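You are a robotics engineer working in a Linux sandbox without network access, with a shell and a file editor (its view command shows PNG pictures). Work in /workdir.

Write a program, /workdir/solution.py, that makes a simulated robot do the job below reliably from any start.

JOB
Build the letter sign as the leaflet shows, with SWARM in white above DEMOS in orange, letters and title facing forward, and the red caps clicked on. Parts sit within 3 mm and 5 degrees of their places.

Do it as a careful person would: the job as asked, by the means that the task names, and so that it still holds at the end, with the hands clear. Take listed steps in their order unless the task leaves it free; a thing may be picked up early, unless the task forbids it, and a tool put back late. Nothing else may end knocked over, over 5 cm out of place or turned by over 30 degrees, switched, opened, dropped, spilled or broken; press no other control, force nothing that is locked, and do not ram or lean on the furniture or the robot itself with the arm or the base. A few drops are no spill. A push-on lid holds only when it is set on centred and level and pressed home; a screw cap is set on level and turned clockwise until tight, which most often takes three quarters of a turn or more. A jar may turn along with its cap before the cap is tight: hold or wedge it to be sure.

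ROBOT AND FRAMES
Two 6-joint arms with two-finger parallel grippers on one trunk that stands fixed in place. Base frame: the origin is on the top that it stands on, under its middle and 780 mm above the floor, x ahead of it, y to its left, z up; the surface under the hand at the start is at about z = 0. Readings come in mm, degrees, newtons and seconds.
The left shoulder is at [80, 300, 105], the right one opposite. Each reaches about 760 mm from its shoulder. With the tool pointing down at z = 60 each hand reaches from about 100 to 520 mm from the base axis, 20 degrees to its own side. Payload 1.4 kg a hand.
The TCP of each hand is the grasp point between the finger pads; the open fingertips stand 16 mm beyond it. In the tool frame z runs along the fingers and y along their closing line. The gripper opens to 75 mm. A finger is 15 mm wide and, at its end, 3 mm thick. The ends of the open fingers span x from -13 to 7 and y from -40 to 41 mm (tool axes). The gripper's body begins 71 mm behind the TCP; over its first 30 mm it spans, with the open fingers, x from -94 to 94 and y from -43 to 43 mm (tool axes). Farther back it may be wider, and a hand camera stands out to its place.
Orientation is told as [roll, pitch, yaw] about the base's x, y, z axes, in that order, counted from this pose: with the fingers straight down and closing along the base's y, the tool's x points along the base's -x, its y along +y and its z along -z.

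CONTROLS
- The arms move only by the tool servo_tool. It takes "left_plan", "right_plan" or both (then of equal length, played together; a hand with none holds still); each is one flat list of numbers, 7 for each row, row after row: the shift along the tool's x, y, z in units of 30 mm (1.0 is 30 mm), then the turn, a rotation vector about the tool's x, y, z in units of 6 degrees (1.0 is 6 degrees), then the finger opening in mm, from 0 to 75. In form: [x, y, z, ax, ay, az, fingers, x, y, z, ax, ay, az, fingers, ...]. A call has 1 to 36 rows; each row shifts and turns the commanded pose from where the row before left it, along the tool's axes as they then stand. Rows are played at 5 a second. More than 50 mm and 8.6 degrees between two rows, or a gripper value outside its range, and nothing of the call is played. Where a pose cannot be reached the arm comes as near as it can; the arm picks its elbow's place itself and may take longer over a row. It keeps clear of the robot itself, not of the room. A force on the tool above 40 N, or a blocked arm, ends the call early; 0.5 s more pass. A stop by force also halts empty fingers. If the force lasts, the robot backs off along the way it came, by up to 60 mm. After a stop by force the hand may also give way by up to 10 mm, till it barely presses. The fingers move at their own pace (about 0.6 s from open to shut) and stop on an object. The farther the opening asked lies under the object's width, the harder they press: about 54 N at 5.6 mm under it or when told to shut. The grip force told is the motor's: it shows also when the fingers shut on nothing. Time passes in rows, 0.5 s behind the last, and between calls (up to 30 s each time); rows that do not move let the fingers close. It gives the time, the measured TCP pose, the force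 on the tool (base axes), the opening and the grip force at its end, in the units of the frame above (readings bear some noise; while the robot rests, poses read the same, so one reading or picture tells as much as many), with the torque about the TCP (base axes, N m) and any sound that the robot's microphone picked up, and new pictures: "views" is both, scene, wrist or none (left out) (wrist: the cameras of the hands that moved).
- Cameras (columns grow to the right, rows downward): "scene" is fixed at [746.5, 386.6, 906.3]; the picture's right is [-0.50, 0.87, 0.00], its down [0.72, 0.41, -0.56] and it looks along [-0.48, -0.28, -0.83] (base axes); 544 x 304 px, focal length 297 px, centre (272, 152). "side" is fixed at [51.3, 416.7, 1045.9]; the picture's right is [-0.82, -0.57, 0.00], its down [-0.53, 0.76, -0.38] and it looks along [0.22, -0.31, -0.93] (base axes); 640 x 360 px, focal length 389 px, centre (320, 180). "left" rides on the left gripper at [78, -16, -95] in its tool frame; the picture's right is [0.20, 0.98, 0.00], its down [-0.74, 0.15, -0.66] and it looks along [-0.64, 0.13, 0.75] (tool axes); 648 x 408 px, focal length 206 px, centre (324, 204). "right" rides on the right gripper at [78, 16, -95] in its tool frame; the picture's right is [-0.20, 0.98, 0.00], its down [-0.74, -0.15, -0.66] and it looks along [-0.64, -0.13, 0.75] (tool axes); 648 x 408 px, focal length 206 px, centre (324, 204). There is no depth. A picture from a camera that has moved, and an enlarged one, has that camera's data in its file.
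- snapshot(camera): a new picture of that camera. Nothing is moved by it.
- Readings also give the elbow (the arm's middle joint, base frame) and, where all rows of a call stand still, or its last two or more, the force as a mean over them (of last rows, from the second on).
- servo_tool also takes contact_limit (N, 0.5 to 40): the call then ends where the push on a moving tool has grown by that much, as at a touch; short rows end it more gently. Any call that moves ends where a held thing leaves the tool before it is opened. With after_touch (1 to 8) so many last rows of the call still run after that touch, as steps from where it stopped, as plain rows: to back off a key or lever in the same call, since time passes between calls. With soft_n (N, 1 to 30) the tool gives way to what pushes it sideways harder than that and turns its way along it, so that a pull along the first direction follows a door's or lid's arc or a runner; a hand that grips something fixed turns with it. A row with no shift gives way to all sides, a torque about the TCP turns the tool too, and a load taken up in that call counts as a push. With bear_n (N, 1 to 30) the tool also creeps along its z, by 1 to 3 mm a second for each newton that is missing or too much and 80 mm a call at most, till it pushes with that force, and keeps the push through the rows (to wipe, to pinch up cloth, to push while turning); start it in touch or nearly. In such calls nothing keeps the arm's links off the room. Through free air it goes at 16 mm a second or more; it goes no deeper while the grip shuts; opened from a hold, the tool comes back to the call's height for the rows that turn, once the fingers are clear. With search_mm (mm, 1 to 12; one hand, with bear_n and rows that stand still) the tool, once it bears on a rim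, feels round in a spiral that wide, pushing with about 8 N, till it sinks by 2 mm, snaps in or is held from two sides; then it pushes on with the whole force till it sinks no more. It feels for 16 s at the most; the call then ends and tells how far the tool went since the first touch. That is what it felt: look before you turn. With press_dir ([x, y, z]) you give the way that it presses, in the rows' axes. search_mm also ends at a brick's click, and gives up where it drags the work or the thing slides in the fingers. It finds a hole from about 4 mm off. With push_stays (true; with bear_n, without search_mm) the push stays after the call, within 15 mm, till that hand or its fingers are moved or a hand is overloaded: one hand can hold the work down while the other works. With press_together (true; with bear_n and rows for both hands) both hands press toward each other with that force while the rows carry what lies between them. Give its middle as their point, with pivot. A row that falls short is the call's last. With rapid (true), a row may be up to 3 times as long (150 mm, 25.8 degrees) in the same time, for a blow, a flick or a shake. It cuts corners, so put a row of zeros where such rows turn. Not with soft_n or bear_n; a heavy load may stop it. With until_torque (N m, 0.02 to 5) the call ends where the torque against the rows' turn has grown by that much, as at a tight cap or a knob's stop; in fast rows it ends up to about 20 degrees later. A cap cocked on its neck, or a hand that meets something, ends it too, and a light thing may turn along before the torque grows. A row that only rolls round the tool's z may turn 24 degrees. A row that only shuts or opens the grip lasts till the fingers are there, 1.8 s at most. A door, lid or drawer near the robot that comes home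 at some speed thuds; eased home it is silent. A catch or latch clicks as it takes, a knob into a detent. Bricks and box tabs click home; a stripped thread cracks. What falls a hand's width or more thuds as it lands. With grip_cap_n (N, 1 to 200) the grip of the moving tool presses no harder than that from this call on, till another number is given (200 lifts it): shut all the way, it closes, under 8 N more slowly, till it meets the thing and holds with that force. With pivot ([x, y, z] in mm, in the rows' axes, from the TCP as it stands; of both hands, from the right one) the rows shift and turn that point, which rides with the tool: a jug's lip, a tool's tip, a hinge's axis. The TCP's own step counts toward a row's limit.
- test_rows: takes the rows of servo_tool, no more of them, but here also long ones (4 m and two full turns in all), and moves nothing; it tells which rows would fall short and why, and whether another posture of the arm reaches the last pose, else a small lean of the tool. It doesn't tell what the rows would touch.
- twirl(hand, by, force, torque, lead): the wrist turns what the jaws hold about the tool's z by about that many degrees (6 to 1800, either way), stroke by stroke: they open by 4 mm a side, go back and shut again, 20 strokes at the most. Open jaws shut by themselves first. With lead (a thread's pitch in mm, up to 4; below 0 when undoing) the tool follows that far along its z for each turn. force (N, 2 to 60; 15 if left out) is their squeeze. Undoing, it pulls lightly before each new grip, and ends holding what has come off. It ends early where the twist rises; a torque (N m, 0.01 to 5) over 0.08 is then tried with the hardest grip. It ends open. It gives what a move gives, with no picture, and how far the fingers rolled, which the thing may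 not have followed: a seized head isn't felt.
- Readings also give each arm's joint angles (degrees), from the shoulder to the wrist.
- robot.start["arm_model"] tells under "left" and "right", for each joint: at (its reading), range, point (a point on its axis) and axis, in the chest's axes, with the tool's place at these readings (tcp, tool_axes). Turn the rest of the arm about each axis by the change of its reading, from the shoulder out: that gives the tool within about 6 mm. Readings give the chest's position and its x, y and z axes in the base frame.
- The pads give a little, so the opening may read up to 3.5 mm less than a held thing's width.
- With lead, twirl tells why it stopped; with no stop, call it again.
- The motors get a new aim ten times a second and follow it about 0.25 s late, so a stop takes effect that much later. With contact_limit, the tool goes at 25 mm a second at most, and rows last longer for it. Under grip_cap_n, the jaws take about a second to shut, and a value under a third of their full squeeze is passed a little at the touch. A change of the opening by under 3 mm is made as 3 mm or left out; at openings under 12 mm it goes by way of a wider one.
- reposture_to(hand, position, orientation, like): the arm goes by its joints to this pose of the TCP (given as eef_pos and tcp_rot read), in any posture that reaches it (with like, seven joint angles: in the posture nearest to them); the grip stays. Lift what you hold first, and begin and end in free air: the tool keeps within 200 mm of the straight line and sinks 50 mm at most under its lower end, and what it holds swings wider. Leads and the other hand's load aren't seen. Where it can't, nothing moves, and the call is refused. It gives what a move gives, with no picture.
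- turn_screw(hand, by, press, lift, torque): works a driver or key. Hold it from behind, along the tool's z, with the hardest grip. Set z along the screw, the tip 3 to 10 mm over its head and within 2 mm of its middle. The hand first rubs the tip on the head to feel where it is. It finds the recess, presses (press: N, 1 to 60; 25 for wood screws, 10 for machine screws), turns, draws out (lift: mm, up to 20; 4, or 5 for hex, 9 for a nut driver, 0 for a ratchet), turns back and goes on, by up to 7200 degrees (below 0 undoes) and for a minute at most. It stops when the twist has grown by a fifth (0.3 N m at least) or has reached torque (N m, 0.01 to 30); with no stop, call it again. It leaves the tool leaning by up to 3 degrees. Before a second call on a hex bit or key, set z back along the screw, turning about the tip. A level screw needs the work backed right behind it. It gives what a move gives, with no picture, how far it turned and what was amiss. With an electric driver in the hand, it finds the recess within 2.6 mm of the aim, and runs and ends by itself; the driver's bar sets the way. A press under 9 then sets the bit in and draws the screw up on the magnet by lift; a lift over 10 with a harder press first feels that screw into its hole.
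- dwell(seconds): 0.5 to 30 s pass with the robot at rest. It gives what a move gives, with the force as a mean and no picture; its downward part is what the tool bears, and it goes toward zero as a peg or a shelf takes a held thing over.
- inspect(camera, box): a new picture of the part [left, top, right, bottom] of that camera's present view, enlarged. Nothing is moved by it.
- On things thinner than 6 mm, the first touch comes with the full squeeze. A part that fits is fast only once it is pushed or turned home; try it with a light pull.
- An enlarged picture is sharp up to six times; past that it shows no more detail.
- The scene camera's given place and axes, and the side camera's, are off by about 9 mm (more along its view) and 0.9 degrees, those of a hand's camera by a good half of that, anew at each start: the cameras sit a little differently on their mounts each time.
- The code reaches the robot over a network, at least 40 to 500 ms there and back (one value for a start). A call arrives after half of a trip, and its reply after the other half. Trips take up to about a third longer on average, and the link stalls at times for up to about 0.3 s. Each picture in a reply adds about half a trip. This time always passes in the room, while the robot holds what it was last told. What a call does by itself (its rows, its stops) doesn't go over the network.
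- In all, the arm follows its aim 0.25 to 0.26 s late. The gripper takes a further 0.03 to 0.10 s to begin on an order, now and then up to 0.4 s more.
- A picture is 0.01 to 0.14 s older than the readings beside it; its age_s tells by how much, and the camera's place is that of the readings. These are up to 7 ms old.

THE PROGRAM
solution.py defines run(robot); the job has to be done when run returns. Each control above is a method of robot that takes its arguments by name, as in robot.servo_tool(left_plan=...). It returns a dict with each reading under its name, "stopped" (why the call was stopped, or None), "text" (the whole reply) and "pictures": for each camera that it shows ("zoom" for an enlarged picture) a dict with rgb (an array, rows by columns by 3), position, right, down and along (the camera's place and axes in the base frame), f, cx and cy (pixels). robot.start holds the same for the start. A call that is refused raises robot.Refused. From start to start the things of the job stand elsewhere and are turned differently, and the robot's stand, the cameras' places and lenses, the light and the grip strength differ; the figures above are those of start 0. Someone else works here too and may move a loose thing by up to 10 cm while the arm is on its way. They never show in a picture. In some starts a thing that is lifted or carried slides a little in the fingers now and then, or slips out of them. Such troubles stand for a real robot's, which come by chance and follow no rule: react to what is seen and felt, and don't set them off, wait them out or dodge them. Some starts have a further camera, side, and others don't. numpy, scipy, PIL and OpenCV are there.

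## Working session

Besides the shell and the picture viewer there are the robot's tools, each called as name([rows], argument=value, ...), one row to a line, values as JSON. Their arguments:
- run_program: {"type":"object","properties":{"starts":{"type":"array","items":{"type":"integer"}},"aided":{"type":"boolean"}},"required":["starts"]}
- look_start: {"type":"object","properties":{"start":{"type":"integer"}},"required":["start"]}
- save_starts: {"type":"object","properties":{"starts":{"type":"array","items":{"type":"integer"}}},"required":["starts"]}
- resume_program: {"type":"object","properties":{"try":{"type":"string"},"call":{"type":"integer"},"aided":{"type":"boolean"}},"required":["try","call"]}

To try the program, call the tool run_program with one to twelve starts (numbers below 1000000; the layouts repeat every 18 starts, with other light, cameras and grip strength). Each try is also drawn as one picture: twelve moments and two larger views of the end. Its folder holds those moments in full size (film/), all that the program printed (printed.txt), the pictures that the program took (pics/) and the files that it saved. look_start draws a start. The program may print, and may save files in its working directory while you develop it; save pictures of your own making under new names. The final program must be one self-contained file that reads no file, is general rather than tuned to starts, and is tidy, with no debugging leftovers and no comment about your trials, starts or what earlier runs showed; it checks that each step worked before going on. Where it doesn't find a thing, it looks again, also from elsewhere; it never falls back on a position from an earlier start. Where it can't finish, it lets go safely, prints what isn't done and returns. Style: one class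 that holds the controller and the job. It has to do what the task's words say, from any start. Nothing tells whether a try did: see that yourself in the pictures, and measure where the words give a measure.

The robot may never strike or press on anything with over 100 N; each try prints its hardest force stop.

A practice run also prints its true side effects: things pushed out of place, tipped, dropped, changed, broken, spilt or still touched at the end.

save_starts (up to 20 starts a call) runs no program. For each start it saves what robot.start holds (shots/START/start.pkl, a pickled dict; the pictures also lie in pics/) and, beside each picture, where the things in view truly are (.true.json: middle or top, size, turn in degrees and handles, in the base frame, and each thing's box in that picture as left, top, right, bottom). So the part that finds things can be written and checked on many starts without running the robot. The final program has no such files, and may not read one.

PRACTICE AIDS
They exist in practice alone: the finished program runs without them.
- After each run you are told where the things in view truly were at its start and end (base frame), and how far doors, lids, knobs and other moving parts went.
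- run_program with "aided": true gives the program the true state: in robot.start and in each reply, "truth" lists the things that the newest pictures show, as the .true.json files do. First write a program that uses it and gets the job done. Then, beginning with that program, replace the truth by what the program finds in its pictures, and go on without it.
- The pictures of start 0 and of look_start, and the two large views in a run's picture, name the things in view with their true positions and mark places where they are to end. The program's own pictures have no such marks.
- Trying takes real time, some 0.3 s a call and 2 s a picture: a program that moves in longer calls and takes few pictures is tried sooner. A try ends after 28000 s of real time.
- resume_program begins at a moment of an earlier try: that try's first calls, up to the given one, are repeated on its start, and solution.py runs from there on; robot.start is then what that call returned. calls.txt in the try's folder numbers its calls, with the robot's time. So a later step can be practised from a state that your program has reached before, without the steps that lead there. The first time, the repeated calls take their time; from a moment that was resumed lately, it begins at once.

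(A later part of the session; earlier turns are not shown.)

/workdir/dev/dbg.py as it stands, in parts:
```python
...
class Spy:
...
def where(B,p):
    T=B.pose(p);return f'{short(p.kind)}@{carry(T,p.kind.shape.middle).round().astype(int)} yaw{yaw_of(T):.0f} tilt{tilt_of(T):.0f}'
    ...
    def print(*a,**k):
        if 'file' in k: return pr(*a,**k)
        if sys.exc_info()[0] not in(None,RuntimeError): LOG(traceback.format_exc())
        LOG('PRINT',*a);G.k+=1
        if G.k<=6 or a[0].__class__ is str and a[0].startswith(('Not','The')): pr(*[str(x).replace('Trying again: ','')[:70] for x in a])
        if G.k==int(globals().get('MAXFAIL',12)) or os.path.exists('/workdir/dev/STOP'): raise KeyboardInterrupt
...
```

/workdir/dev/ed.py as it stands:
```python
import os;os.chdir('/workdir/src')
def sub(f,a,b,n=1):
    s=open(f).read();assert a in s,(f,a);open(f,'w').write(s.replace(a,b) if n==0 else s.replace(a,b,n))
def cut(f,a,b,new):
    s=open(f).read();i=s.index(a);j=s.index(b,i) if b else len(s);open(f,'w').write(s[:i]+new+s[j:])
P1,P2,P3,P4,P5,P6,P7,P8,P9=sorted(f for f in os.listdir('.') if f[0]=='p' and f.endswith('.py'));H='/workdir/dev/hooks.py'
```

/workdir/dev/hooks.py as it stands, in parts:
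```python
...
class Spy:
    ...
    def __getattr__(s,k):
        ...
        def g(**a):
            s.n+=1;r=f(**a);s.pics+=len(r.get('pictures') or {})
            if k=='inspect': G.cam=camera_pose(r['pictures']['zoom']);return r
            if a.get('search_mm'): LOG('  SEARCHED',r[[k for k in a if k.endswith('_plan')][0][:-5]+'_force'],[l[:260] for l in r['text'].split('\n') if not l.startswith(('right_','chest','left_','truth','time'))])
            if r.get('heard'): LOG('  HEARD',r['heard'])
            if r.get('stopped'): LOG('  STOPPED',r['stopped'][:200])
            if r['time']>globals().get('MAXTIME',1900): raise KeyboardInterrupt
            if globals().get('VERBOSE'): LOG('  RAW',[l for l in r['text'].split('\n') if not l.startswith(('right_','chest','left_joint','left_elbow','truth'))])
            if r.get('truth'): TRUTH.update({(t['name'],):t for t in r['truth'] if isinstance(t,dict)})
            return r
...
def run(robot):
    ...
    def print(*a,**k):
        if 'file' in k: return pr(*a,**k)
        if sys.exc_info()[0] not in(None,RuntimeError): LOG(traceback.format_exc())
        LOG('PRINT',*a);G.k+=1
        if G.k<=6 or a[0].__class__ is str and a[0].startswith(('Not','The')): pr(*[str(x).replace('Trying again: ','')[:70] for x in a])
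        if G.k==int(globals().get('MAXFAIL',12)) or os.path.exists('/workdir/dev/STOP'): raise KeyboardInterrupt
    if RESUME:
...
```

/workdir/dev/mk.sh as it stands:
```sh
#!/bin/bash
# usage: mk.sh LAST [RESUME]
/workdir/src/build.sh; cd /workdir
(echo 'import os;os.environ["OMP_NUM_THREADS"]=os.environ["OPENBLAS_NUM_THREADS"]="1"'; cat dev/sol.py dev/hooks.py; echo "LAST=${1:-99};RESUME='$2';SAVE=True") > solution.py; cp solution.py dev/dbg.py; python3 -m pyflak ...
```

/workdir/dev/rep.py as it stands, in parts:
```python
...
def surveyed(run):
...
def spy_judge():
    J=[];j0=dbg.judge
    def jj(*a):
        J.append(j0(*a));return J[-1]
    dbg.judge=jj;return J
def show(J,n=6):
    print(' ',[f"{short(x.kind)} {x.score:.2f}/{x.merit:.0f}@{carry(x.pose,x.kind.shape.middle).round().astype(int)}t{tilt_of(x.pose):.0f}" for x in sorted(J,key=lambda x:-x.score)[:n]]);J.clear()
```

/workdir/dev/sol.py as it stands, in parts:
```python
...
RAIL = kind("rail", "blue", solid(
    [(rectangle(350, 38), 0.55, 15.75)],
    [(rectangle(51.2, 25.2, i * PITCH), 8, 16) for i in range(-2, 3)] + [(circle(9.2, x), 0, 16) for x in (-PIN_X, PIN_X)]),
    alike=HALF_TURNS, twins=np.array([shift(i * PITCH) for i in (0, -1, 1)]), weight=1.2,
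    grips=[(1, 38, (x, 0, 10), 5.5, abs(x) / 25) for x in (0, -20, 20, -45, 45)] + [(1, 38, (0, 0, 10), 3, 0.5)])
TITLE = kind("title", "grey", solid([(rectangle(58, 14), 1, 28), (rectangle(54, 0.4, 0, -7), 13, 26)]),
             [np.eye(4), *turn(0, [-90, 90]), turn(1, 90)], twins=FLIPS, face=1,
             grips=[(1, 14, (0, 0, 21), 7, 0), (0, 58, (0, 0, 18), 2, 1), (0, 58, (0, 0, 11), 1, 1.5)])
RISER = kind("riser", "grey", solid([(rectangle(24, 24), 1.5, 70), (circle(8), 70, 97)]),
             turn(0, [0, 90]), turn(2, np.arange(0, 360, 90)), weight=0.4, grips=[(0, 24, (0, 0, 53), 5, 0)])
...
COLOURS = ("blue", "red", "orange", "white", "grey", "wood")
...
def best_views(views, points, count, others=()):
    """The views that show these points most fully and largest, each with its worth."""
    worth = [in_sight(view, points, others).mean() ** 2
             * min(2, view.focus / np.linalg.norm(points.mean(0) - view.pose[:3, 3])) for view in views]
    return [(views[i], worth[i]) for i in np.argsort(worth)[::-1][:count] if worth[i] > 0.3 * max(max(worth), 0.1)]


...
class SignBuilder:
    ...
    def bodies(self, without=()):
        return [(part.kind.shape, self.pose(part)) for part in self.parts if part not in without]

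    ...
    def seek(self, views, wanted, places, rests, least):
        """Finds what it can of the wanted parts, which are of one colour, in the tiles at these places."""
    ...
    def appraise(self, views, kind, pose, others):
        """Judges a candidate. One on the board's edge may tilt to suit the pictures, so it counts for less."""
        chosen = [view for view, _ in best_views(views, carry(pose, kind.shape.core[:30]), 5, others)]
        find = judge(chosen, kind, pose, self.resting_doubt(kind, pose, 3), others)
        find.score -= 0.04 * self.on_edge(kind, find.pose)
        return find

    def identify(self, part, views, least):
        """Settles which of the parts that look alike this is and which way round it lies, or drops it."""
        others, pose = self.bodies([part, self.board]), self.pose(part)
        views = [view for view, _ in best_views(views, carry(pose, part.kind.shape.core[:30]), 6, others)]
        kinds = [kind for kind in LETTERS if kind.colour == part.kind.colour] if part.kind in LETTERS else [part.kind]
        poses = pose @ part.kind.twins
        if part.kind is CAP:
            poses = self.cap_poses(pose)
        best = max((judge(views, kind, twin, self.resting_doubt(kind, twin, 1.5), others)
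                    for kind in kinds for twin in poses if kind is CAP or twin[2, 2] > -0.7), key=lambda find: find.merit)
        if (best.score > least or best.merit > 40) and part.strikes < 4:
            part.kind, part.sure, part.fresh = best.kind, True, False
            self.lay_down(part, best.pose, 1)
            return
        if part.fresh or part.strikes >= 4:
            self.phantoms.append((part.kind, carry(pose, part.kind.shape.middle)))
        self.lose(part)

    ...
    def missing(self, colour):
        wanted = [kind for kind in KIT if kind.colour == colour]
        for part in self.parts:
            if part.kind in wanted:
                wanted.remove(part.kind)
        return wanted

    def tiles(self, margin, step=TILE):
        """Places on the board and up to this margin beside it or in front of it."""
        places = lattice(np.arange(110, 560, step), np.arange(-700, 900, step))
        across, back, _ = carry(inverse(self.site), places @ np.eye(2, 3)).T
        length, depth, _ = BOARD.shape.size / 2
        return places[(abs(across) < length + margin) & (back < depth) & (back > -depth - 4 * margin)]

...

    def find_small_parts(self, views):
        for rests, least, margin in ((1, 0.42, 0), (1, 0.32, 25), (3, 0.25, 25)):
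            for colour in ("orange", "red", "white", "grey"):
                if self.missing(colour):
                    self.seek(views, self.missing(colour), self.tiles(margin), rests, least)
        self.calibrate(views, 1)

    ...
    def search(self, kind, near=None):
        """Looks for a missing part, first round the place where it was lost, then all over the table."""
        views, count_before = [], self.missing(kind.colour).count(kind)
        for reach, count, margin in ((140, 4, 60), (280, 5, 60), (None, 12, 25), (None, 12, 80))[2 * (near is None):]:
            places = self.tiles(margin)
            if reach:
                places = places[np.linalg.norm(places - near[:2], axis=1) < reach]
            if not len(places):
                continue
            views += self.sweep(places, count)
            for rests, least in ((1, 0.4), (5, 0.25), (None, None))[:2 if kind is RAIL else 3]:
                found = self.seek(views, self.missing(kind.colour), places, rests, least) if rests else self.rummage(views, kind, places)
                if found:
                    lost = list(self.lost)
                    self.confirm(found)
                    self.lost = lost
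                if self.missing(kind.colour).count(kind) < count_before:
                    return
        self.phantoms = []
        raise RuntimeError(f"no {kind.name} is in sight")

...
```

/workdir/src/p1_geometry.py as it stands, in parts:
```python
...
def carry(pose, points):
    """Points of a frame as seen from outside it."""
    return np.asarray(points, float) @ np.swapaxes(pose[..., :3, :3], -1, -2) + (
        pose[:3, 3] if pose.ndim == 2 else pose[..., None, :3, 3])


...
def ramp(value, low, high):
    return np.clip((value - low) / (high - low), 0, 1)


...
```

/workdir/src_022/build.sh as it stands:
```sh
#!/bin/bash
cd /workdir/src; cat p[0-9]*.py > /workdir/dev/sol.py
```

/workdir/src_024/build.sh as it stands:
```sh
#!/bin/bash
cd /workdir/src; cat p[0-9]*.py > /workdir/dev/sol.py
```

```bash
cd /workdir; cat src/p3*.py src/p4*.py
```

```text
# ---------------------------------------------------------------- pictures

# The edges of a finger that its hand's camera always sees, and those that it sees from the pad's side.
FINGER_BACK = [[(5.1, 2.6, 15.6), (6.2, 6.75, -12.5), (6.35, 20.85, -47.3)],
               [(5.1, 2.6, 15.6), (4.4, 0, 15.9)]]
FINGER_FAR = [[(4.4, 0, 15.9), (-6.3, 0.1, 16), (-17.8, 0, 2.1), (-29.9, 0.65, -12), (-51.2, 2, -38)]]
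HAND_BEGINS = 0.417


def camera_pose(picture):
    left, _, right = np.linalg.svd(np.c_[picture["right"], picture["down"], picture["along"]])
    pose = shift(*picture["position"])
    pose[:3, :3] = left @ right
    return pose


def open_view(picture, **facts):
    """A picture with its lens. Its pose in the room, its mount on the tool and its mask are set later."""
    return Record(image=cv2.GaussianBlur(picture["rgb"].astype("f4"), (0, 0), 0.7), focus=picture["f"],
                  centre=np.array([picture["cx"], picture["cy"]]) - 0.5, maps=None, **facts)


def pixels(view, points):
    """Where points of the camera's frame show in the picture."""
    return points[..., :2] / np.maximum(points[..., 2:], 1e-3) * view.focus + view.centre


def sample(image, spots):
    count = spots.size // 2
    rows = np.resize(spots.astype("f4", copy=False), (count // 512 + 1, 512, 2))
    found = cv2.remap(image, rows, None, cv2.INTER_LINEAR, borderMode=cv2.BORDER_REPLICATE)
    return found.reshape(-1, *image.shape[2:])[:count].reshape(spots.shape[:-1] + image.shape[2:])


def mask_hand(view):
    """Marks the pixels that the two fingers (1 and 2) and the rest of the hand (4) cover."""
    view.mask = np.zeros(view.image.shape[:2], "u1")
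    for bit, sign in ((1, 1), (2, -1)):
        layer = np.zeros_like(view.mask)
        for piece in zip(FINGER, FINGER[1:]):
            corners = [(x, sign * (view.opening / 2 + y), z) for z, far, near, thick in piece
                       for x in (far - 0.7, near + 0.7) for y in (-0.5, thick + 1)]
            outline = pixels(view, carry(inverse(view.mount), corners))
            cv2.fillConvexPoly(layer, cv2.convexHull(outline.round().astype("i4")), bit)
        view.mask |= cv2.dilate(layer, None)
    view.mask[max(0, int(view.centre[1] + HAND_BEGINS * view.focus)):] = 4
    view.mask[:3] = view.mask[-3:] = view.mask[:, :3] = view.mask[:, -3:] = 4


def in_sight(view, points, others=()):
    """Whether points of the room show in a view, past the hand and past others, given as (shape, pose)."""
    local = carry(inverse(view.pose), points)
    spot = pixels(view, local).round().clip(0, np.array(view.mask.shape[::-1]) - 1).astype(int)
    cover = view.mask[spot[:, 1], spot[:, 0]]
    across = carry(view.mount, local)[:, 1]
    shown = (local[:, 2] > 15) & (cover < 4)
    for bit, sign in ((1, 1), (2, -1)):
        before_pad = np.maximum(sign * across - 1.5, sign * view.mount[1, 3] + 1) < view.opening / 2
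        shown &= before_pad | (cover & bit == 0)
    if others and shown.any():
        eye, middle = view.pose[:3, 3], points[shown].mean(0)
        toward = np.array([pose[:3, :3] @ shape.middle + pose[:3, 3] for shape, pose in others]) - eye
        ray = middle - eye
        apart = np.linalg.norm(toward - (toward @ ray / (ray @ ray)).clip(0, 1)[:, None] * ray, axis=1)
        apart -= np.linalg.norm(points[shown] - middle, axis=1).max()
        for (shape, pose), distance in zip(others, apart):
            if distance < shape.radius:
                back = inverse(pose)
                shown[shown] = ~hides(shape, carry(back, points[shown]), carry(back, eye))
    return shown


def trace(view, points, tangents, reach):
    """Seeks edges across a model's edges (camera frame). Gives the normals, and the three best finds
    of each point: their distances along its normal from the picture's corner, and their strengths."""
    spots = pixels(view, points)
    along = unit(pixels(view, points + tangents / 2) - spots)
    normals = along[:, ::-1] * [-1, 1]
    steps = np.arange(-reach - 2, reach + 3)
    strips = sample(view.image, spots[None, :, None] + normals[:, None] * steps[:, None]
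                    + np.multiply.outer([-1.5, 0, 1.5], along)[:, :, None])
    profile = strips.mean(0)
    slope = np.linalg.norm(profile[:, 2:] - profile[:, :-2], axis=2) / 2
    sideways = np.linalg.norm(strips[0] - strips[2], axis=2)[:, 2:-2] / 3
    level = (profile[:, 4:] + profile[:, :-4]).max(2) / 2 + 25
    before, here, after = slope[:, :-2], slope[:, 1:-1], slope[:, 2:]
    strength = np.where((here >= before) & (here > after), (here - 1.5 * sideways).clip(0) / level, 0)
    offset = steps[2:-2] + (before - after) / np.minimum(before - 2 * here + after, -1e-6) / 2
    best = np.argsort(-strength, 1)[:, :3]
    found = (spots * normals).sum(1)[:, None] + np.take_along_axis(offset, best, 1)
    return normals, found, np.take_along_axis(strength, best, 1)


def misfit(view, pose, points, normals, found):
    """How far the finds lie from a frame's points (pixels), and how its twist moves these."""
    local = carry(inverse(view.pose) @ pose, points)
    slope = np.c_[normals, -(local[:, :2] * normals).sum(1) / local[:, 2]] * view.focus / local[:, 2:]
    slope = slope @ view.pose[:3, :3].T @ pose[:3, :3]
    return found - (pixels(view, local) * normals).sum(1)[:, None], np.c_[slope, np.cross(points, slope)]


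def fit(sights, pose, doubt):
    """Fits a frame's pose to edges. sights: (view, points, tangents); doubt: the covariance of its twist.
    Gives the pose, what the pictures tell of the twist (information, pull) and how well they bear it out."""
    prior, twist, width = np.linalg.inv(doubt), np.zeros(6), None
    root = np.linalg.cholesky(doubt)
    while True:
        traces = []
        for view, points, tangents in sights:
            local = inverse(view.pose) @ pose @ from_twist(twist)
            scale = view.focus / carry(local, points)[:, 2]
            if width is None:
                ahead = unit(np.cross(tangents, carry(inverse(local), np.zeros(3)) - points))
                wobble = np.linalg.norm(np.c_[ahead, np.cross(points, ahead)] @ root, axis=1)
                reach = 2.5 * np.percentile(wobble * scale, 80)
            else:
                reach = 2 * width * np.median(scale)
            finds = trace(view, carry(local, points), tangents @ local[:3, :3].T, int(min(reach, 45)) + 2)
            traces.append((view, points, scale, *finds))
        scale, strength = (np.concatenate([entry[i] for entry in traces]) for i in (2, 5))
        clear = strength ** 2 / (strength ** 2 + 0.03 ** 2)
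        trust = clear * np.sqrt(strength.clip(0, 0.3) / 0.3 + 0.05)
        first = width is None
        width = np.median(wobble) * 0.6 if first else width / 2.5
        blur = np.hypot(0.55, scale * max(width, 0.25))[:, None]
        for step in range(2):
            now = pose @ from_twist(twist)
            gaps, slopes = map(np.concatenate, zip(*[misfit(view, now, points, normals, found)
                                                     for view, points, _, normals, found, _ in traces]))
            if first and step == 0 and np.median(blur) > 1.2:
                draws = np.vstack([np.zeros(6), CHANCE.normal(size=(300, 6))]) @ root.T
                few = slice(None, None, len(gaps) // 150 + 1)
                left = (gaps[few] - (draws @ slopes[few].T)[..., None]) / blur[few]
                twist = draws[(trust[few] / (1 + left ** 2)).max(2).sum(1).argmax()]
                gaps = gaps - (slopes @ twist)[:, None]
            near = np.exp(-0.5 * (gaps / blur) ** 2)
            pick = np.arange(len(gaps)), (trust * near).argmax(1)
            weight = (trust * near)[pick] / blur[:, 0] ** 2 * scale.clip(0, 1) / 2
            information = slopes.T @ (slopes * weight[:, None])
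            pull = slopes.T @ (weight * gaps[pick]) + information @ twist
            twist = np.linalg.solve(information + prior, pull)
        if width <= 0.25 and not first:
            ends = np.cumsum([len(points) for _, points, _ in sights])[:-1]
            return Record(pose=pose @ from_twist(twist), twist=twist, information=information, pull=pull,
                          support=np.split((clear * near)[pick], ends))


def sight(view, shape, pose, others=(), most=400):
    """The edge points of a part that a view shows, or None if they are too few."""
    middle = carry(inverse(view.pose) @ pose, shape.middle)
    borders = np.array([-view.centre, view.image.shape[1::-1] - view.centre]) / view.focus
    if ((middle[:2] - borders * middle[2]) * [[-1], [1]] / np.hypot(1, borders)).max() > shape.radius:
        return None
    chosen = edges_toward(shape, carry(inverse(pose), view.pose[:3, 3]))
    chosen = chosen[in_sight(view, carry(pose, shape.points[chosen]), others)]
    if len(chosen) < 12:
        return None
    chosen = chosen[np.linspace(0, len(chosen) - 1, min(most, len(chosen))).astype(int)]
    return view, shape.points[chosen], shape.tangents[chosen]


def find_mount(views):
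    """The camera's true pose on the tool, from the outlines of the open fingers in its views."""
    told = views[0].mount
    blend = Record(**vars(views[0]))
    blend.image = sum(np.sqrt(view.image * 255) for view in views) / len(views)
    points, tangents = [], []
    for sign, line in itertools.product((1, -1), FINGER_BACK + FINGER_FAR):
        line = (np.array(line) + [0, blend.opening / 2, 0]) * [1, sign, 1]
        for start, end in zip(line, line[1:]):
            count = int(np.linalg.norm(end - start) / 1.2) + 1
            points += [start + (end - start) * (i + 0.5) / count for i in range(count)]
            tangents += [unit(end - start)] * count
    points, tangents = carry(inverse(told), points), np.array(tangents) @ told[:3, :3]
    keep = points[:, 1] < HAND_BEGINS * points[:, 2]
    points, tangents = points[keep], tangents[keep]
    normals = unit(pixels(blend, points + tangents) - pixels(blend, points))[:, ::-1] * [-1, 1]
    shifts = lattice(np.arange(-12, 13), np.arange(-12, 13), np.arange(-24, 25, 2))
    spots = pixels(blend, points[::2] + shifts[:, None])
    grey = blend.image.sum(2)
    step = abs(sample(grey, spots + normals[::2]) - sample(grey, spots - normals[::2]))
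    best = shift(*shifts[step.clip(0, 60).mean(1).argmax()])
    blend.pose = np.eye(4)
    for size in (2, 1):
        best = fit([(blend, points, tangents)], best, doubts(size, 0.6)).pose
    return told @ inverse(best)


# ---------------------------------------------------------------- colours and searching

def likeness(rgb, colour):
    """How well picture values suit a colour, from 0 to 1."""
    red, green, blue = np.moveaxis(np.log(rgb + 10), -1, 0)
    warm, rosy = red - blue, red - green
    vivid = ramp(rosy - 0.22 * warm, 0.08, 0.2) * ramp(warm, 0.2, 0.5)
    if colour == "blue":
        return ramp(warm, -0.2, -0.45)
    if colour == "red":
        return vivid * ramp(rosy - 0.66 * warm, -0.08, 0.08)
    if colour == "orange":
        return vivid * ramp(rosy - 0.7 * warm, 0.1, -0.1)
    if colour == "wood":
        return ramp(warm, 0.08, 0.2) * ramp(red, np.log(70), np.log(130)) * (1 - vivid)
    plain = (1 - vivid) * ramp(warm, -0.7, -0.4)
    if colour == "white":
        return plain * ramp(blue, np.log(70), np.log(170))
    return plain * ramp(warm, 0.3, 0.12) * ramp(blue, np.log(240), np.log(170))


def white_balance(views):
    """The gains that make the table's cloth grey."""
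    values = np.log(np.concatenate([view.image[view.mask == 0][::20] for view in views]) + 10)
    tints = values - values[:, 1:2]
    dull = (values[:, 1] > np.log(50)) & (abs(tints).max(1) < 0.3)
    warm = tints[dull, 0] - tints[dull, 2]
    return np.exp(-np.median(tints[dull][warm < np.percentile(warm, 70)], 0)).astype("f4")


def ground_grid(step):
    return lattice(np.arange(100, 520, step), np.arange(-500, 700, step), [0.0]).reshape(len(range(100, 520, step)), -1, 3)


def ground_map(view, points, colour):
    """A view's colour on a level grid, and how much it counts there."""
    local = carry(inverse(view.pose), points)
    spots = pixels(view, local)
    weight = (sample(view.mask, spots) == 0) * ramp(local[..., 2], 20, 40)
    distance = np.linalg.norm(local, axis=-1)
    weight *= ramp((view.pose[2, 3] - points[..., 2]) / distance, 0.3, 0.8) * (250 / distance).clip(0, 1)
    return likeness(sample(view.image, spots), colour), weight.astype("f4")


def mean_map(views, points, colour):
    values, weights = np.swapaxes([ground_map(view, points, colour) for view in views], 0, 1)
    return (values * weights).sum(0) / (weights.sum(0) + 0.05)


COLOURS = ("blue", "red", "orange", "white", "grey", "wood")
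TILE = 30.0
TILE_PLACES = lattice(*[np.arange(-12.5, 15, 5)] * 2, [0.0])


def evidence(view):
    """Half-size maps for and against an edge in each of eight directions, and for and against each colour."""
    if view.maps is None:
        across, down = (cv2.Sobel(view.image, -1, *order, scale=1 / 8) for order in ((1, 0), (0, 1)))
        level = cv2.blur(view.image.max(2), (5, 5)) + 25
        double = (across ** 2 - down ** 2).sum(2), 2 * (across * down).sum(2)
        power = np.hypot(*double) + 1e-6
        strength = power / (power + (0.04 * level) ** 2)
        edges = np.array([cv2.dilate(strength * ramp((double[0] * np.cos(angle) + double[1] * np.sin(angle)) / power,
                                                     0.55, 0.9), np.ones((5, 5))) for angle in np.arange(8, dtype="f4") * np.pi / 4])
        edges = np.array([cv2.blur(edge, (3, 3))[::2, ::2] for edge in edges])
        colours = np.array([likeness(view.image[::2, ::2], colour) for colour in COLOURS])
        maps = np.concatenate([edges - 0.4 * edges.mean(0) - 0.25, colours - 0.5]) * (view.mask[::2, ::2] == 0)
        view.maps = (maps * 100).astype("i1")
    return view.maps


def outlooks(shape, eyes):
    """For each eye, a fixed number of the shape's edge points that show from about its direction."""
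    cells = (unit(eyes - shape.middle) * 4).round()
    keys = ((cells + 4) @ [81, 9, 1]).astype(int)
    for i in np.flatnonzero(shape.outlooks[keys, 0] < 0):
        if shape.outlooks[keys[i], 0] < 0:
            chosen = edges_toward(shape, shape.middle + unit(cells[i] + 0.1) * (250 + shape.radius))
            shape.outlooks[keys[i]] = CHANCE.choice(chosen, 40, replace=len(chosen) < 40)
    return shape.outlooks[keys]


def votes(view, kind, poses):
    """What a view says for each of these poses, shifted to each place of a tile."""
    shape, maps = kind.shape, evidence(view)
    local = inverse(view.pose) @ poses
    chosen = outlooks(shape, inverse(local)[:, :3, 3])
    points = carry(local, shape.points[chosen])
    along = pixels(view, carry(local, shape.points[chosen] + shape.tangents[chosen])) - pixels(view, points)
    layers = np.round(np.arctan2(along[..., 0], -along[..., 1]) * 8 / np.pi).astype("i4") % 8
    core = carry(local, shape.core[:12])
    layers = np.c_[layers, np.full(core.shape[:2], 8 + COLOURS.index(kind.colour), "i4")]
    points, places = np.concatenate([points, core], 1).astype("f4"), (TILE_PLACES @ view.pose[:3, :3]).astype("f4")
    x, y, z = (points[:, None, :, i] + places[:, i, None] for i in range(3))
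    scale = np.float32(view.focus / 2) / np.maximum(z, 1)
    column = (x * scale + np.float32(view.centre[0] / 2 + 0.5)).clip(0, maps.shape[2] - 1).astype("i4")
    row = (y * scale + np.float32(view.centre[1] / 2 + 0.5)).clip(0, maps.shape[1] - 1).astype("i4")
    return maps.take((layers[:, None] * maps.shape[1] + row) * maps.shape[2] + column).mean(2, "f4") / 100


def best_views(views, points, count, others=()):
    """The views that show these points most fully and largest, each with its worth."""
    worth = [in_sight(view, points, others).mean() ** 2
             * min(2, view.focus / np.linalg.norm(points.mean(0) - view.pose[:3, 3])) for view in views]
    return [(views[i], worth[i]) for i in np.argsort(worth)[::-1][:count] if worth[i] > 0.3 * max(max(worth), 0.1)]


def legibility(view, pose, others):
    """How clearly a view shows print where a title at this pose has it: below 0 for a blank face, 0 if hidden."""
    points = carry(pose, TITLE_PRINT)
    shown = in_sight(view, points.reshape(-1, 3), others).reshape(points.shape[:2])[:, 1:-1]
    if unit(points.mean((0, 1)) - view.pose[:3, 3]) @ pose[:3, 1] < 0.2 or shown.mean() < 0.3:
        return 0
    grey = np.log(sample(view.image, pixels(view, carry(inverse(view.pose), points))).sum(2) + 20)
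    return (ramp(np.percentile(abs(grey[:, 2:] - grey[:, :-2])[shown], 65), 0.1, 0.25) - 0.4) * shown.mean()


def judge(views, kind, pose, doubt, others):
    """Fits a part to these views. The score, up to 1, tells how well edges and colour agree; the merit also
    grows with the length of the edges that agree, and falls with that of those that don't."""
    sights = [seen for seen in (sight(view, kind.shape, pose, others, 200) for view in views) if seen]
    if not sights:
        return Record(kind=kind, pose=pose, score=0, merit=-np.inf)
    found = fit(sights, pose, doubt)
    core, support = carry(found.pose, kind.shape.core[:30]), np.concatenate(found.support)
    colour = np.concatenate([likeness(sample(view.image, pixels(view, carry(inverse(view.pose), core))), kind.colour)
                             [in_sight(view, core, others)] for view in views] + [[0]])
    printed = sum(legibility(view, found.pose, others) for view in views) if kind is TITLE else 0
    return Record(kind=kind, pose=found.pose, score=support.mean() * (0.4 + 0.6 * ramp(colour.mean(), 0.1, 0.6)),
                  merit=(support - 0.4).sum() + 200 * printed)


def vantages(side):
    """Postures to look from."""
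    joints = CHANCE.uniform([-110, -40, -55, -80, -55, -110], [110, 50, 65, -8, 55, 110], (60000, 6))
    tools = forward(side, joints)
    x, z = tools[:, 0, 3], tools[:, 2, 3]
    return joints[(x > 130) & (x < 470) & (z > 80) & (z < 290) & (tools[:, 2, 2] < -0.6) & (body_gap(joints) > 12)][:7000]


def view_worth(lens, cameras, points, faces):
    """How well each camera pose shows each point and the face there, and from which of six sides."""
    local = carry(inverse(cameras).astype("f4"), points).astype("f4")
    covered = cv2.dilate(lens.mask, np.ones((45, 45))) > 0
    spots = pixels(lens, local).clip(0, np.array(covered.shape[::-1]) - 1).astype("i4")
    rays = (cameras[:, None, :3, 3] - points).astype("f4")
    distance = np.linalg.norm(rays, axis=2)
    worth = (lens.focus ** 2 / (local[..., 2].clip(1) * distance)).clip(0, 1) * ramp(local[..., 2], 60, 100)
    worth *= ~covered[spots[..., 1], spots[..., 0]] * ramp(rays[..., 2] / distance, 0.37, 0.6) * ramp(rays[..., 2] / distance, 1.05, 0.93)
    if faces is not None:
        worth *= ramp(abs((rays * faces).sum(2)) / distance, 0.2, 0.65)
    return worth, np.round(np.arctan2(rays[..., 1], rays[..., 0]) * 3 / np.pi).astype("i1") % 6
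```

```bash
cd /workdir; python3 - <<'E'
import glob,re,collections
R=collections.defaultdict(list)
for f in sorted(glob.glob('runs/02[0-4]_*/log.txt')):
    for l in open(f):
        m=re.search(r'IDENT (\w+)@(\[.*?\]).*-> (DROPPED|\w+)(@\[.*?\])?.*?\[([\d, ]*)\] (\w+) (-?[\dinf]+)/([\d.]+)',l)
        if m and m.group(6) not in('rail','base'):
            k=m.group(6);k=k[0] if k[0] in'wo' else k
            R[k].append((float(m.group(7)),float(m.group(8)),m.group(3)=='DROPPED',f.split('/')[1],m.group(2),len(m.group(5).split(','))))
for k,v in R.items():
    v.sort();print(k,len(v),'median',v[len(v)//2][:2])
    for x in v:
        if x[0]<(15 if k=='cap' else 55) and not x[2]: print('   ',x)
E
```

```text
o 126 median (134.0, 0.53)
    (-25.0, 0.36, False, '022_start17', '[ 327 -314   33]', 3)
    (6.0, 0.41, False, '022_start17', '[ 262 -318   33]', 3)
    (26.0, 0.46, False, '024_start17', '[ 325 -311   33]', 2)
    (42.0, 0.47, False, '022_start13', '[ 174 -262   13]', 2)
cap 116 median (36.0, 0.74)
    (2.0, 0.41, False, '024_start14', '[401 480   9]', 2)
    (5.0, 0.45, False, '024_start30', '[451 241  15]', 2)
    (9.0, 0.46, False, '022_start17', '[442 292  15]', 3)
    (9.0, 0.46, False, '022_start17', '[476 220  15]', 3)
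    (13.0, 0.48, False, '022_start17', '[458 413  15]', 3)
w 134 median (147.0, 0.7)
    (-7.0, 0.39, False, '022_start12', '[178 307  12]', 3)
    (45.0, 0.53, False, '020_start2', '[ 463 -219   19]', 2)
    (48.0, 0.48, False, '022_start0', '[173 -83  12]', 3)
    (48.0, 0.48, False, '024_start18', '[173 -84  12]', 3)
    (51.0, 0.48, False, '024_start30', '[177 306  13]', 3)
    (53.0, 0.41, False, '022_start17', '[269 242  33]', 3)
title 61 median (99.0, 0.69)
    (-22.0, 0.31, False, '022_start17', '[519  66  12]', 2)
    (-1.0, 0.35, False, '024_start29', '[315 118  13]', 2)
    (2.0, 0.41, False, '022_start17', '[519  66  11]', 2)
    (4.0, 0.36, False, '022_start17', '[500  29  14]', 2)
    (5.0, 0.42, False, '022_start17', '[519  65  12]', 2)
    (7.0, 0.43, False, '022_start17', '[519  66  13]', 2)
    (10.0, 0.41, False, '024_start29', '[382 107  13]', 2)
    (11.0, 0.44, False, '022_start17', '[518  66  13]', 2)
    (17.0, 0.48, False, '022_start17', '[518  65  13]', 2)
    (18.0, 0.55, False, '024_start29', '[443  91  13]', 2)
    (28.0, 0.54, False, '022_start17', '[519  64  13]', 2)
riser 51 median (179.0, 0.71)
    (16.0, 0.43, False, '022_start17', '[ 469 -310   55]', 3)
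    (23.0, 0.48, False, '022_start17', '[513 167  25]', 2)
    (47.0, 0.48, False, '024_start17', '[ 466 -307   55]', 3)
```

```bash
cd /workdir; grep -h "PRINT" runs/02[024]_*/log.txt | sed 's/.*PRINT //' | sed -E 's/(white|orange) [A-Z]/L/; s/(upper|lower) (left|right) cap/cap/' | sort | uniq -c | sort -rn; grep  "not where" runs/02[024]_*/log.txt | cut -c1-150
```

```text
     19 Trying again: no clear way was found
     17 The sign is built.
     13 Trying again: no grasp on the title leads to its seat
     10 Trying again: the arm fell short of its goal
      9 Trying again: the fingers met something beside the cap
      6 Trying again: there is no place to put the cap
      6 Trying again: the cap does not go in
      5 Trying again: something is under the L
      4 Trying again: the fingers met something beside the title
      3 Trying again: the title is not where it was
      3 Trying again: the fingers met something beside the L
      2 Trying again: the cap slipped out of the fingers
      2 Trying again: the L slipped out of the fingers
      2 Trying again: the L has slid in the fingers
      2 Trying again: the L does not go in
      1 Trying again: the title was not gripped
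      1 Trying again: the title slipped out of the fingers
      1 Trying again: the rail slipped out of the fingers
      1 Trying again: the fingers met something beside the rail
      1 Trying again: the cap is not where it was
      1 Trying again: the L is not where it was
      1 Trying again: something is under the cap
      1 Trying again: it found no way there; nothing moved
      1  SHRT_MAX && dst.rows < SHRT_MAX && src.cols < SHRT_MAX && src.rows < SHRT_MAX in function 'remap'
runs/022_start17/log.txt:[168 327s] PRINT Trying again: the title is not where it was
runs/024_start18/log.txt:[428 587s] PRINT Trying again: the white S is not where it was
runs/024_start29/log.txt:[201 281s] PRINT Trying again: the title is not where it was
runs/024_start29/log.txt:[229 323s] PRINT Trying again: the title is not where it was
runs/024_start30/log.txt:[371 440s] PRINT Trying again: the cap is not where it was
```

```bash
cd /workdir; grep -B8 -A14 "cap is not where" runs/024_start30/log.txt | cut -c1-170; echo; grep -B5 -A14 "S is not where" runs/024_start18/log.txt | cut -c1-170
```

```text
[366 428s] VERIFY lower right cap [ 0.2  0.  -0.  -0.1  0.8 -0.8] ok
[366 428s] SEAT 9 upper right cap cpu 62
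[366 428s] GRASP upper right cap cap@[478 186  15] yaw0 tilt0 left cost 7.7 w18.0 lean 0 at [ 0.  0. 24.]
[367 436s]  travel right [ -8 -22   5 -22   0   0] [ 317 -330  258] err [ 0.5 -0.   0.   0.3 -0.4 -0.2]
[367 436s]  REJOIN [ 0.5  0.2  0.   0.4 -0.6 -0.3]
[369 440s]  travel left [-11  35 -15 -21   1  80] [478 186  54] err [-0.  -0.  -0.2  0.2 -0.  -0.3]
[370 440s]  see#167 f206 cap 0.13 d [-0.2  0.7 -0.3 -0.  -0.   0.1] tool [ 0.6 -0.4 -0.3 -0.  -0.   0. ] board44 base56 oM57 oS57 wM68 wW53 riser75 oD70 wR46
[371 440s]  see#168 f478 cap 0.03 d [-0.   0.1 -0.   0.  -0.   0. ] tool [ 0.1 -0.  -0.   0.   0.   0. ] wM80
[371 440s] PRINT Trying again: the cap is not where it was
[372 442s]  travel left [-16  20  -8 -15  22  84] [433 227 112] err [ 0.1 -0.1  0.8  0.1 -0.1  0. ]
[375 445s]  travel left [ 12  26  -7 -21 -14  31] [436 314  94] err [-0.1 -0.2  0.6 -0.3  0.1  0.4]
[377 445s] IDENT cap@[478 186  15] yaw0 tilt0 -> DROPPED [170, 172] cap -37/0.02 cap -39/0.02 cap -39/0.01
[377 445s] SEARCH cap [478.41 185.89   5.89]
[378 448s]  travel left [-22  13 -16 -13  26   3] [411 244 205] err [ 0.1  0.2 -0.2 -0.  -0.1 -0.1]
[380 452s]  travel left [-45  10  -3 -50  28  61] [426   5 208] err [-0.   0.5 -1.1  1.   0.  -0.2]
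[382 456s]  travel left [-21 -17  23 -51  16 -70] [415 268 225] err [ 0.5 -0.  -0.1 -0.1 -0.5 -0.1]
[384 458s]  travel left [ -4   5  -2 -30 -25 -93] [466 249 201] err [ 0.   0.  -0.2  0.2  0.   0. ]
[386 461s]  travel left [-16  13   3 -26 -10 -95] [432 217 111] err [ 0.3  0.3 -0.5  0.4 -0.3 -0.3]
[389 464s]  travel left [-38  40 -18 -18  39 -50] [458 166  89] err [ 0.  -0.5  0.1  0.2 -0.1 -0.3]
[391 464s] IDENT cap@[451 241  15] yaw1 tilt0 -> cap@[452 241  15] yaw-1 tilt0 [178, 180] cap 5/0.45 cap 3/0.43 cap -15/0.26
[391 464s] GRASP upper right cap cap@[452 241  15] yaw-1 tilt0 left cost 7.7 w18.0 lean 0 at [ 0.  0. 24.]
[392 470s]  travel left [ -5  33 -11 -22   1  43] [451 239  52] err [-0.1  0.2  0.2 -0.2 -0.1 -0.1]
[393 470s]  see#181 f206 cap 0.89 d [-1.   0.3  0.3 -0.   0.2  0. ] tool [-0.2 -0.5  0.3  0.1 -0.1  0. ] board97 oM75 wM68 wW73 oD68

[425 581s]  glide [ 1.6 -0.4 15.9] err [-1.4  0.2 -3.8] [-0.2  0.  -0. ] q [ 0.3  0.3  0.6 -0.7  0.  -0.2] F [-0.7, 0.4, -0.9] lead [ 0.2 -0.   1.4]
[425 581s] GRASP white S wS@[170 560  27] yaw150 tilt0 left cost 4.8 w21.8 lean 6 at [-0.  0. 44.]
[426 587s]  travel left [ 56   2  24 -27   6 -84] [173 557  83] err [ 0.1  0.2  0.2  0.  -0.   0.1]
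[427 587s]  see#179 f206 wS 0.09 d [ 0.1  0.2  0.1  0.   0.  -0.1] tool [-0.1  0.1  0.1 -0.   0.  -0.1] rail86 board56 base55 wR55 wW52
[428 587s]  see#180 f510 wS 0.08 d [-0.  0. -0. -0.  0.  0.] tool [ 0.  0. -0.  0.  0.  0.] board29
[428 587s] PRINT Trying again: the white S is not where it was
[429 590s]  travel left [ 40 -23  43 -27   5 -65] [170 452  87] err [ 0.   0.4 -0.2  0.3 -0.1 -0.2]
[432 595s]  travel left [ 59 -35  40 -43 -32   3] [253 431 157] err [ 0.3  0.4  0.3  0.4 -0.2 -0.5]
[434 595s] IDENT wS@[170 560  27] yaw150 tilt0 -> DROPPED [182, 184] wR -134/0.06 wS -135/0.06 wM -137/0.06
[434 595s] SEARCH white S [169.82 560.29   0.  ]
[434 595s]  REJOIN [-0.   0.2 -0.1 -0.9 -0.3  0.7]
[436 598s]  travel left [ 56 -19  15 -21 -15  16] [241 458 196] err [ 0.4  0.1  0.6 -0.6 -0.2 -0.4]
[438 601s]  travel left [ 46   5  -8 -14  11  59] [306 527 196] err [-0.   0.1  0.1 -0.3 -0.1  0.1]
[440 605s]  travel left [ 62   6  -4 -12  21 -27] [140 586 197] err [-0.  -0.1 -0.1  0.2 -0.1  0.3]
[442 608s]  travel left [ 63 -20  13 -12  -3 -69] [141 512 210] err [ 0.2 -0.1 -0.1  0.1  0.1 -0. ]
[444 611s]  travel left [ 61 -25  32 -11 -25 -75] [173 422 134] err [ 0.1 -0.2 -0.4  0.8  0.2 -0.1]
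[447 618s]  travel left [ 68  -8  34 -60  30  95] [170 647 110] err [-0.2  0.1  0.2  0.4 -0.1  0.2]
[449 618s] IDENT wS@[154 573  27] yaw128 tilt0 -> wS@[154 572  27] yaw129 tilt0 [190, 192] wS 81/0.56 wS 25/0.41 wR 6/0.42
[449 618s] GRASP white S wS@[154 572  27] yaw129 tilt0 left cost 3.6 w21.8 lean 6 at [-0.  0. 44.]
[450 622s]  travel left [ 78   5  18 -29   4  52] [158 569  84] err [-0.3  0.3 -0.2  0.2  0.2  0.3]
```

```bash
cd /workdir/dev; cat > e_.py <<'E'
from ed import *
sub(P2,"(0, 58, (0, 0, 11), 1, 1.5)])","(0, 58, (0, 0, 11), 1, 1.5), (0, 58, (0, 0, 21), -1.5, 2)])")
sub(P4,"ramp(warm, 0.3, 0.12) * ramp(blue, np.log(240), np.log(170))","ramp(warm, 0.3, 0.12) * (1 - 0.25 * ramp(blue, np.log(170), np.log(240)))")
sub(P6,"""        if (best.score > least or best.merit > 40) and part.strikes < 4:
""","""        suspect = part.strikes >= 3 or (part.fresh and part.kind is TITLE)
        if best.merit > 40 or (best.score > least and not suspect):
""")
sub(P6,"if part.fresh or part.strikes >= 4:","if part.fresh or suspect:")
E
python3 e_.py; ./mk.sh 99; cat > u10.py <<'E'
from rep import *
import sys
for run in sys.argv[1:]:
    B,views=surveyed(run);J=spy_judge();B.find_small_parts(views)
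    print(run,[where(B,p) for p in B.parts if p.kind in(TITLE,RISER)],'missing',[k.name for c in COLOURS for k in B.missing(c)],flush=True)
    show([j for j in J if j.kind is TITLE],4)
E
export OMP_NUM_THREADS=1 OPENBLAS_NUM_THREADS=1; (python3 u10.py 024_start29 024_start17 024_start14 022_start13 > /tmp/a.txt 2>&1 & python3 u10.py 022_start11 022_start17 024_start30 020_start8 > /tmp/b.txt 2>&1; wait); cat /tmp/a.txt /tmp/b.txt
```

```text
024_start29 ['riser@[ 411 -213   55] yaw-1 tilt0', 'riser@[ 411 -288   55] yaw-1 tilt0', 'title@[ 445 -110   13] yaw-89 tilt18'] missing []
  ['title 0.38/15@[ 445 -110   12]t15', 'title 0.35/-361@[ 437 -110   22]t15', 'title 0.33/-26@[436  98  19]t1', 'title 0.33/-26@[436  98  19]t1']
024_start17 ['title@[ 251 -252   21] yaw140 tilt0', 'riser@[ 466 -310   55] yaw-1 tilt0', 'riser@[ 466 -234   55] yaw-1 tilt0'] missing []
  ['title 0.60/11@[ 251 -251   22]t1', 'title 0.59/80@[ 250 -252   22]t1', 'title 0.33/-393@[426 -39  19]t4', 'title 0.27/-468@[506 135  22]t11']
024_start14 ['title@[ 430 -147   20] yaw90 tilt0', 'riser@[ 466 -247   55] yaw-0 tilt0', 'riser@[ 465 -172   55] yaw-1 tilt0'] missing []
  ['title 0.71/195@[ 430 -147   21]t2', 'title 0.57/-227@[ 430 -147   21]t1', 'title 0.38/-56@[225 409  20]t2', 'title 0.35/-24@[225 408  20]t3']
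022_start13 ['title@[ 321 -242   21] yaw50 tilt0', 'riser@[ 464 -264   55] yaw-1 tilt0', 'riser@[ 464 -340   55] yaw-1 tilt0'] missing []
  ['title 0.67/164@[ 320 -241   21]t0', 'title 0.51/-138@[ 320 -241   20]t1', 'title 0.34/-380@[422 117  19]t1', 'title 0.28/-483@[422 134  19]t1']
022_start11 ['riser@[ 408 -216   55] yaw-0 tilt0', 'riser@[ 407 -291   55] yaw1 tilt0', 'title@[443 -88  12] yaw-90 tilt15'] missing []
  ['title 0.43/66@[442 -89  13]t15', 'title 0.37/-233@[448 235  10]t24', 'title 0.31/-150@[439 -10  16]t21', 'title 0.27/-72@[444 148  10]t11']
022_start17 ['riser@[ 469 -311   55] yaw-2 tilt0', 'title@[ 254 -252   21] yaw-40 tilt1', 'riser@[ 470 -234   55] yaw-1 tilt0'] missing []
  ['title 0.35/-122@[ 254 -252   21]t5', 'title 0.31/-149@[ 253 -252   22]t6', 'title 0.31/-152@[ 253 -252   22]t5', 'title 0.28/-59@[219 -28  28]t3']
024_start30 ['title@[ 238 -255   21] yaw57 tilt0', 'riser@[ 467 -267   55] yaw-1 tilt0', 'riser@[ 467 -343   55] yaw-1 tilt0'] missing []
  ['title 0.61/124@[ 238 -255   21]t0', 'title 0.47/-309@[ 238 -255   20]t2', 'title 0.32/-363@[504 276  19]t23', 'title 0.31/-431@[ 483 -138   19]t1']
Traceback (most recent call last):
  File "/workdir/dev/u10.py", line 4, in <module>
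    B,views=surveyed(run);J=spy_judge();B.find_small_parts(views)
            ~~~~~~~~^^^^^
  File "/workdir/dev/rep.py", line 16, in surveyed
    views=load_views(B,run,range(1,n+1))
  File "/workdir/dev/rep.py", line 7, in load_views
    d=f'/workdir/runs/{run}/';fs=sorted(glob.glob(d+'pics/*zoom*.png'));L={int(l.split()[0]):l.split() for l in open(d+'views.txt')};views=[]
                                                                                                                ~~~~^^^^^^^^^^^^^^^
FileNotFoundError: [Errno 2] No such file or directory: '/workdir/runs/020_start8/views.txt'
```

```bash
cd /workdir/dev; cat > u11.py <<'E'
from rep import *
import sys
for run in sys.argv[1:]:
    B,views=surveyed(run);J=spy_judge()
    for rests, least, margin in ((1, 0.42, 0),):
        for colour in ("orange", "red", "white", "grey"):
            if B.missing(colour): B.seek(views, B.missing(colour), B.tiles(margin), rests, least)
    J.clear();print(B.missing('grey')[0].name)
    P=np.array([[0,0,1,128.5],[-1,0,0,-258],[0,-1,0,7],[0,0,0,1.]])
    print([(v.no,round(w,2)) for v,w in best_views(views,carry(P,TITLE.shape.core[:30]),5,B.bodies([B.board]))])
    B.appraise(views,TITLE,P,B.bodies([B.board]));show(J)
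    B.seek(views,[TITLE],B.tiles(25),3,0.9);show(J,12)
E
export OMP_NUM_THREADS=1 OPENBLAS_NUM_THREADS=1; (python3 u11.py 024_start29 > /tmp/a.txt 2>&1 & python3 u11.py 022_start11 > /tmp/b.txt 2>&1; wait); cat /tmp/a.txt /tmp/b.txt
```

```text
title
[(5, np.float64(0.72)), (14, np.float64(0.42)), (12, np.float64(0.34)), (17, np.float64(0.34))]
  ['title 0.38/-331@[ 146 -255    7]t90']
  ['title 0.65/100@[ 145 -255    7]t92', 'title 0.49/-215@[ 145 -255    7]t88', 'title 0.38/16@[ 445 -110   12]t15', 'title 0.33/-363@[ 146 -256    6]t92', 'title 0.26/-315@[303 107  21]t1', 'title 0.21/-129@[163 -31  21]t4', 'title 0.14/-386@[261 430  13]t90', 'title 0.12/-447@[296 426  12]t90', 'title 0.11/-45@[270 446  13]t93', 'title 0.10/-311@[143 319  16]t14', 'title 0.04/-43@[275 432  13]t90']
Traceback (most recent call last):
  File "/workdir/dev/u11.py", line 8, in <module>
    J.clear();print(B.missing('grey')[0].name)
                    ~~~~~~~~~~~~~~~~~^^^
IndexError: list index out of range
```

```bash
cd /workdir/dev; cat > e_.py <<'E'
from ed import *
sub(P6,"""    def find_small_parts(self, views):
""","""    def find_small_parts(self, views):
        \"\"\"The plain title is easily mistaken, so it is sought last, when all the ways it can lie compete.\"\"\"
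""")
sub(P6,"""                if self.missing(colour):
                    self.seek(views, self.missing(colour), self.tiles(margin), rests, least)
""","""                if wanted := [kind for kind in self.missing(colour) if kind is not TITLE or rests > 1]:
                    self.seek(views, wanted, self.tiles(margin), rests, least)
""")
sub(P6,"(None, None))[:2 if kind is RAIL else 3]:","(None, None))[kind is TITLE:3 - (kind is RAIL)]:")
E
python3 e_.py; ./mk.sh 99; export OMP_NUM_THREADS=1 OPENBLAS_NUM_THREADS=1; (python3 u10.py 024_start29 024_start17 024_start14 022_start13 024_start16 > /tmp/a.txt 2>&1 & python3 u10.py 022_start11 022_start17 024_start30 024_start18 024_start22 > /tmp/b.txt 2>&1; wait); cat /tmp/a.txt /tmp/b.txt
```

```text
024_start29 ['riser@[ 411 -213   55] yaw-1 tilt0', 'riser@[ 411 -288   55] yaw-1 tilt0', 'title@[ 145 -255    7] yaw92 tilt90'] missing []
  ['title 0.65/100@[ 145 -255    7]t92', 'title 0.49/-212@[ 145 -255    7]t88', 'title 0.43/50@[446 -74  12]t15', 'title 0.36/-319@[ 148 -255    7]t87']
024_start17 ['riser@[ 465 -309   55] yaw-1 tilt0', 'riser@[ 466 -234   55] yaw-1 tilt0', 'title@[ 251 -252   21] yaw140 tilt0'] missing []
  ['title 0.59/5@[ 251 -251   22]t1', 'title 0.58/75@[ 250 -251   22]t1', 'title 0.33/-468@[498 269  22]t22', 'title 0.25/-530@[443  37  13]t92']
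024_start14 ['riser@[ 465 -246   55] yaw-0 tilt0', 'riser@[ 465 -171   55] yaw-1 tilt0', 'title@[ 430 -146   20] yaw90 tilt0'] missing []
  ['title 0.72/192@[ 430 -146   21]t2', 'title 0.71/193@[ 430 -146   21]t2', 'title 0.58/-225@[ 430 -146   21]t1', 'title 0.39/21@[211  10  16]t3']
022_start13 ['riser@[ 464 -265   55] yaw-1 tilt0', 'riser@[ 464 -340   55] yaw-1 tilt0', 'title@[ 321 -242   21] yaw50 tilt0'] missing []
  ['title 0.67/163@[ 320 -241   21]t0', 'title 0.51/-142@[ 320 -241   20]t1', 'title 0.34/-378@[422 102  19]t1', 'title 0.34/-366@[ 421 -127   21]t4']
024_start16 ['riser@[458 -73  55] yaw-0 tilt0', 'riser@[ 458 -148   55] yaw-1 tilt0', 'title@[224 -37  21] yaw176 tilt0'] missing []
  ['title 0.57/115@[224 -37  21]t1', 'title 0.51/-59@[224 -37  21]t0', 'title 0.26/-441@[480 197  20]t1', 'title 0.25/-521@[477 257  20]t1']
022_start11 ['riser@[ 408 -216   55] yaw-0 tilt0', 'riser@[ 407 -291   55] yaw1 tilt0', 'title@[ 142 -258    7] yaw-89 tilt90'] missing []
  ['title 0.65/129@[ 141 -257    7]t89', 'title 0.52/-308@[ 142 -257    8]t88', 'title 0.35/-24@[174 379  21]t3', 'title 0.32/-466@[ 130 -258    8]t90']
022_start17 ['riser@[ 469 -311   55] yaw-2 tilt0', 'riser@[ 471 -235   55] yaw-2 tilt0', 'title@[ 254 -252   21] yaw-40 tilt1'] missing ['cap']
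  ['title 0.42/-60@[ 254 -252   21]t4', 'title 0.39/-244@[ 255 -252   20]t2', 'title 0.29/-488@[445  98  12]t93', 'title 0.28/-62@[219 -25  27]t3']
024_start30 ['riser@[ 467 -267   55] yaw-1 tilt0', 'riser@[ 467 -343   55] yaw-1 tilt0', 'title@[ 238 -255   21] yaw57 tilt0'] missing []
  ['title 0.61/124@[ 238 -255   21]t0', 'title 0.46/-316@[ 238 -254   20]t2', 'title 0.41/8@[210 317  10]t1', 'title 0.32/-456@[439  36  14]t92']
024_start18 ['riser@[ 464 -118   55] yaw-0 tilt0', 'riser@[ 464 -194   55] yaw-1 tilt0', 'title@[ 253 -113   21] yaw90 tilt0'] missing []
  ['title 0.67/184@[ 253 -113   22]t1', 'title 0.59/-9@[ 253 -113   21]t1', 'title 0.48/-8@[225 466  13]t6', 'title 0.39/-55@[ 441 -275    6]t11']
024_start22 ['riser@[ 461 -115   55] yaw-0 tilt0', 'riser@[ 460 -190   55] yaw-1 tilt0', 'title@[ 375 -173   21] yaw177 tilt0'] missing []
  ['title 0.53/104@[ 375 -173   21]t1', 'title 0.50/88@[ 375 -173   21]t1', 'title 0.48/54@[172  32  15]t3', 'title 0.46/18@[ 397 -271    8]t7']
```

```bash
cd /workdir/dev; sed -i "s/'MAXFAIL',12/'MAXFAIL',22/; s/'MAXTIME',1900/'MAXTIME',2400/" hooks.py; ./mk.sh 99; cp -r ../src ../src_027
```

```text
(no output)
```

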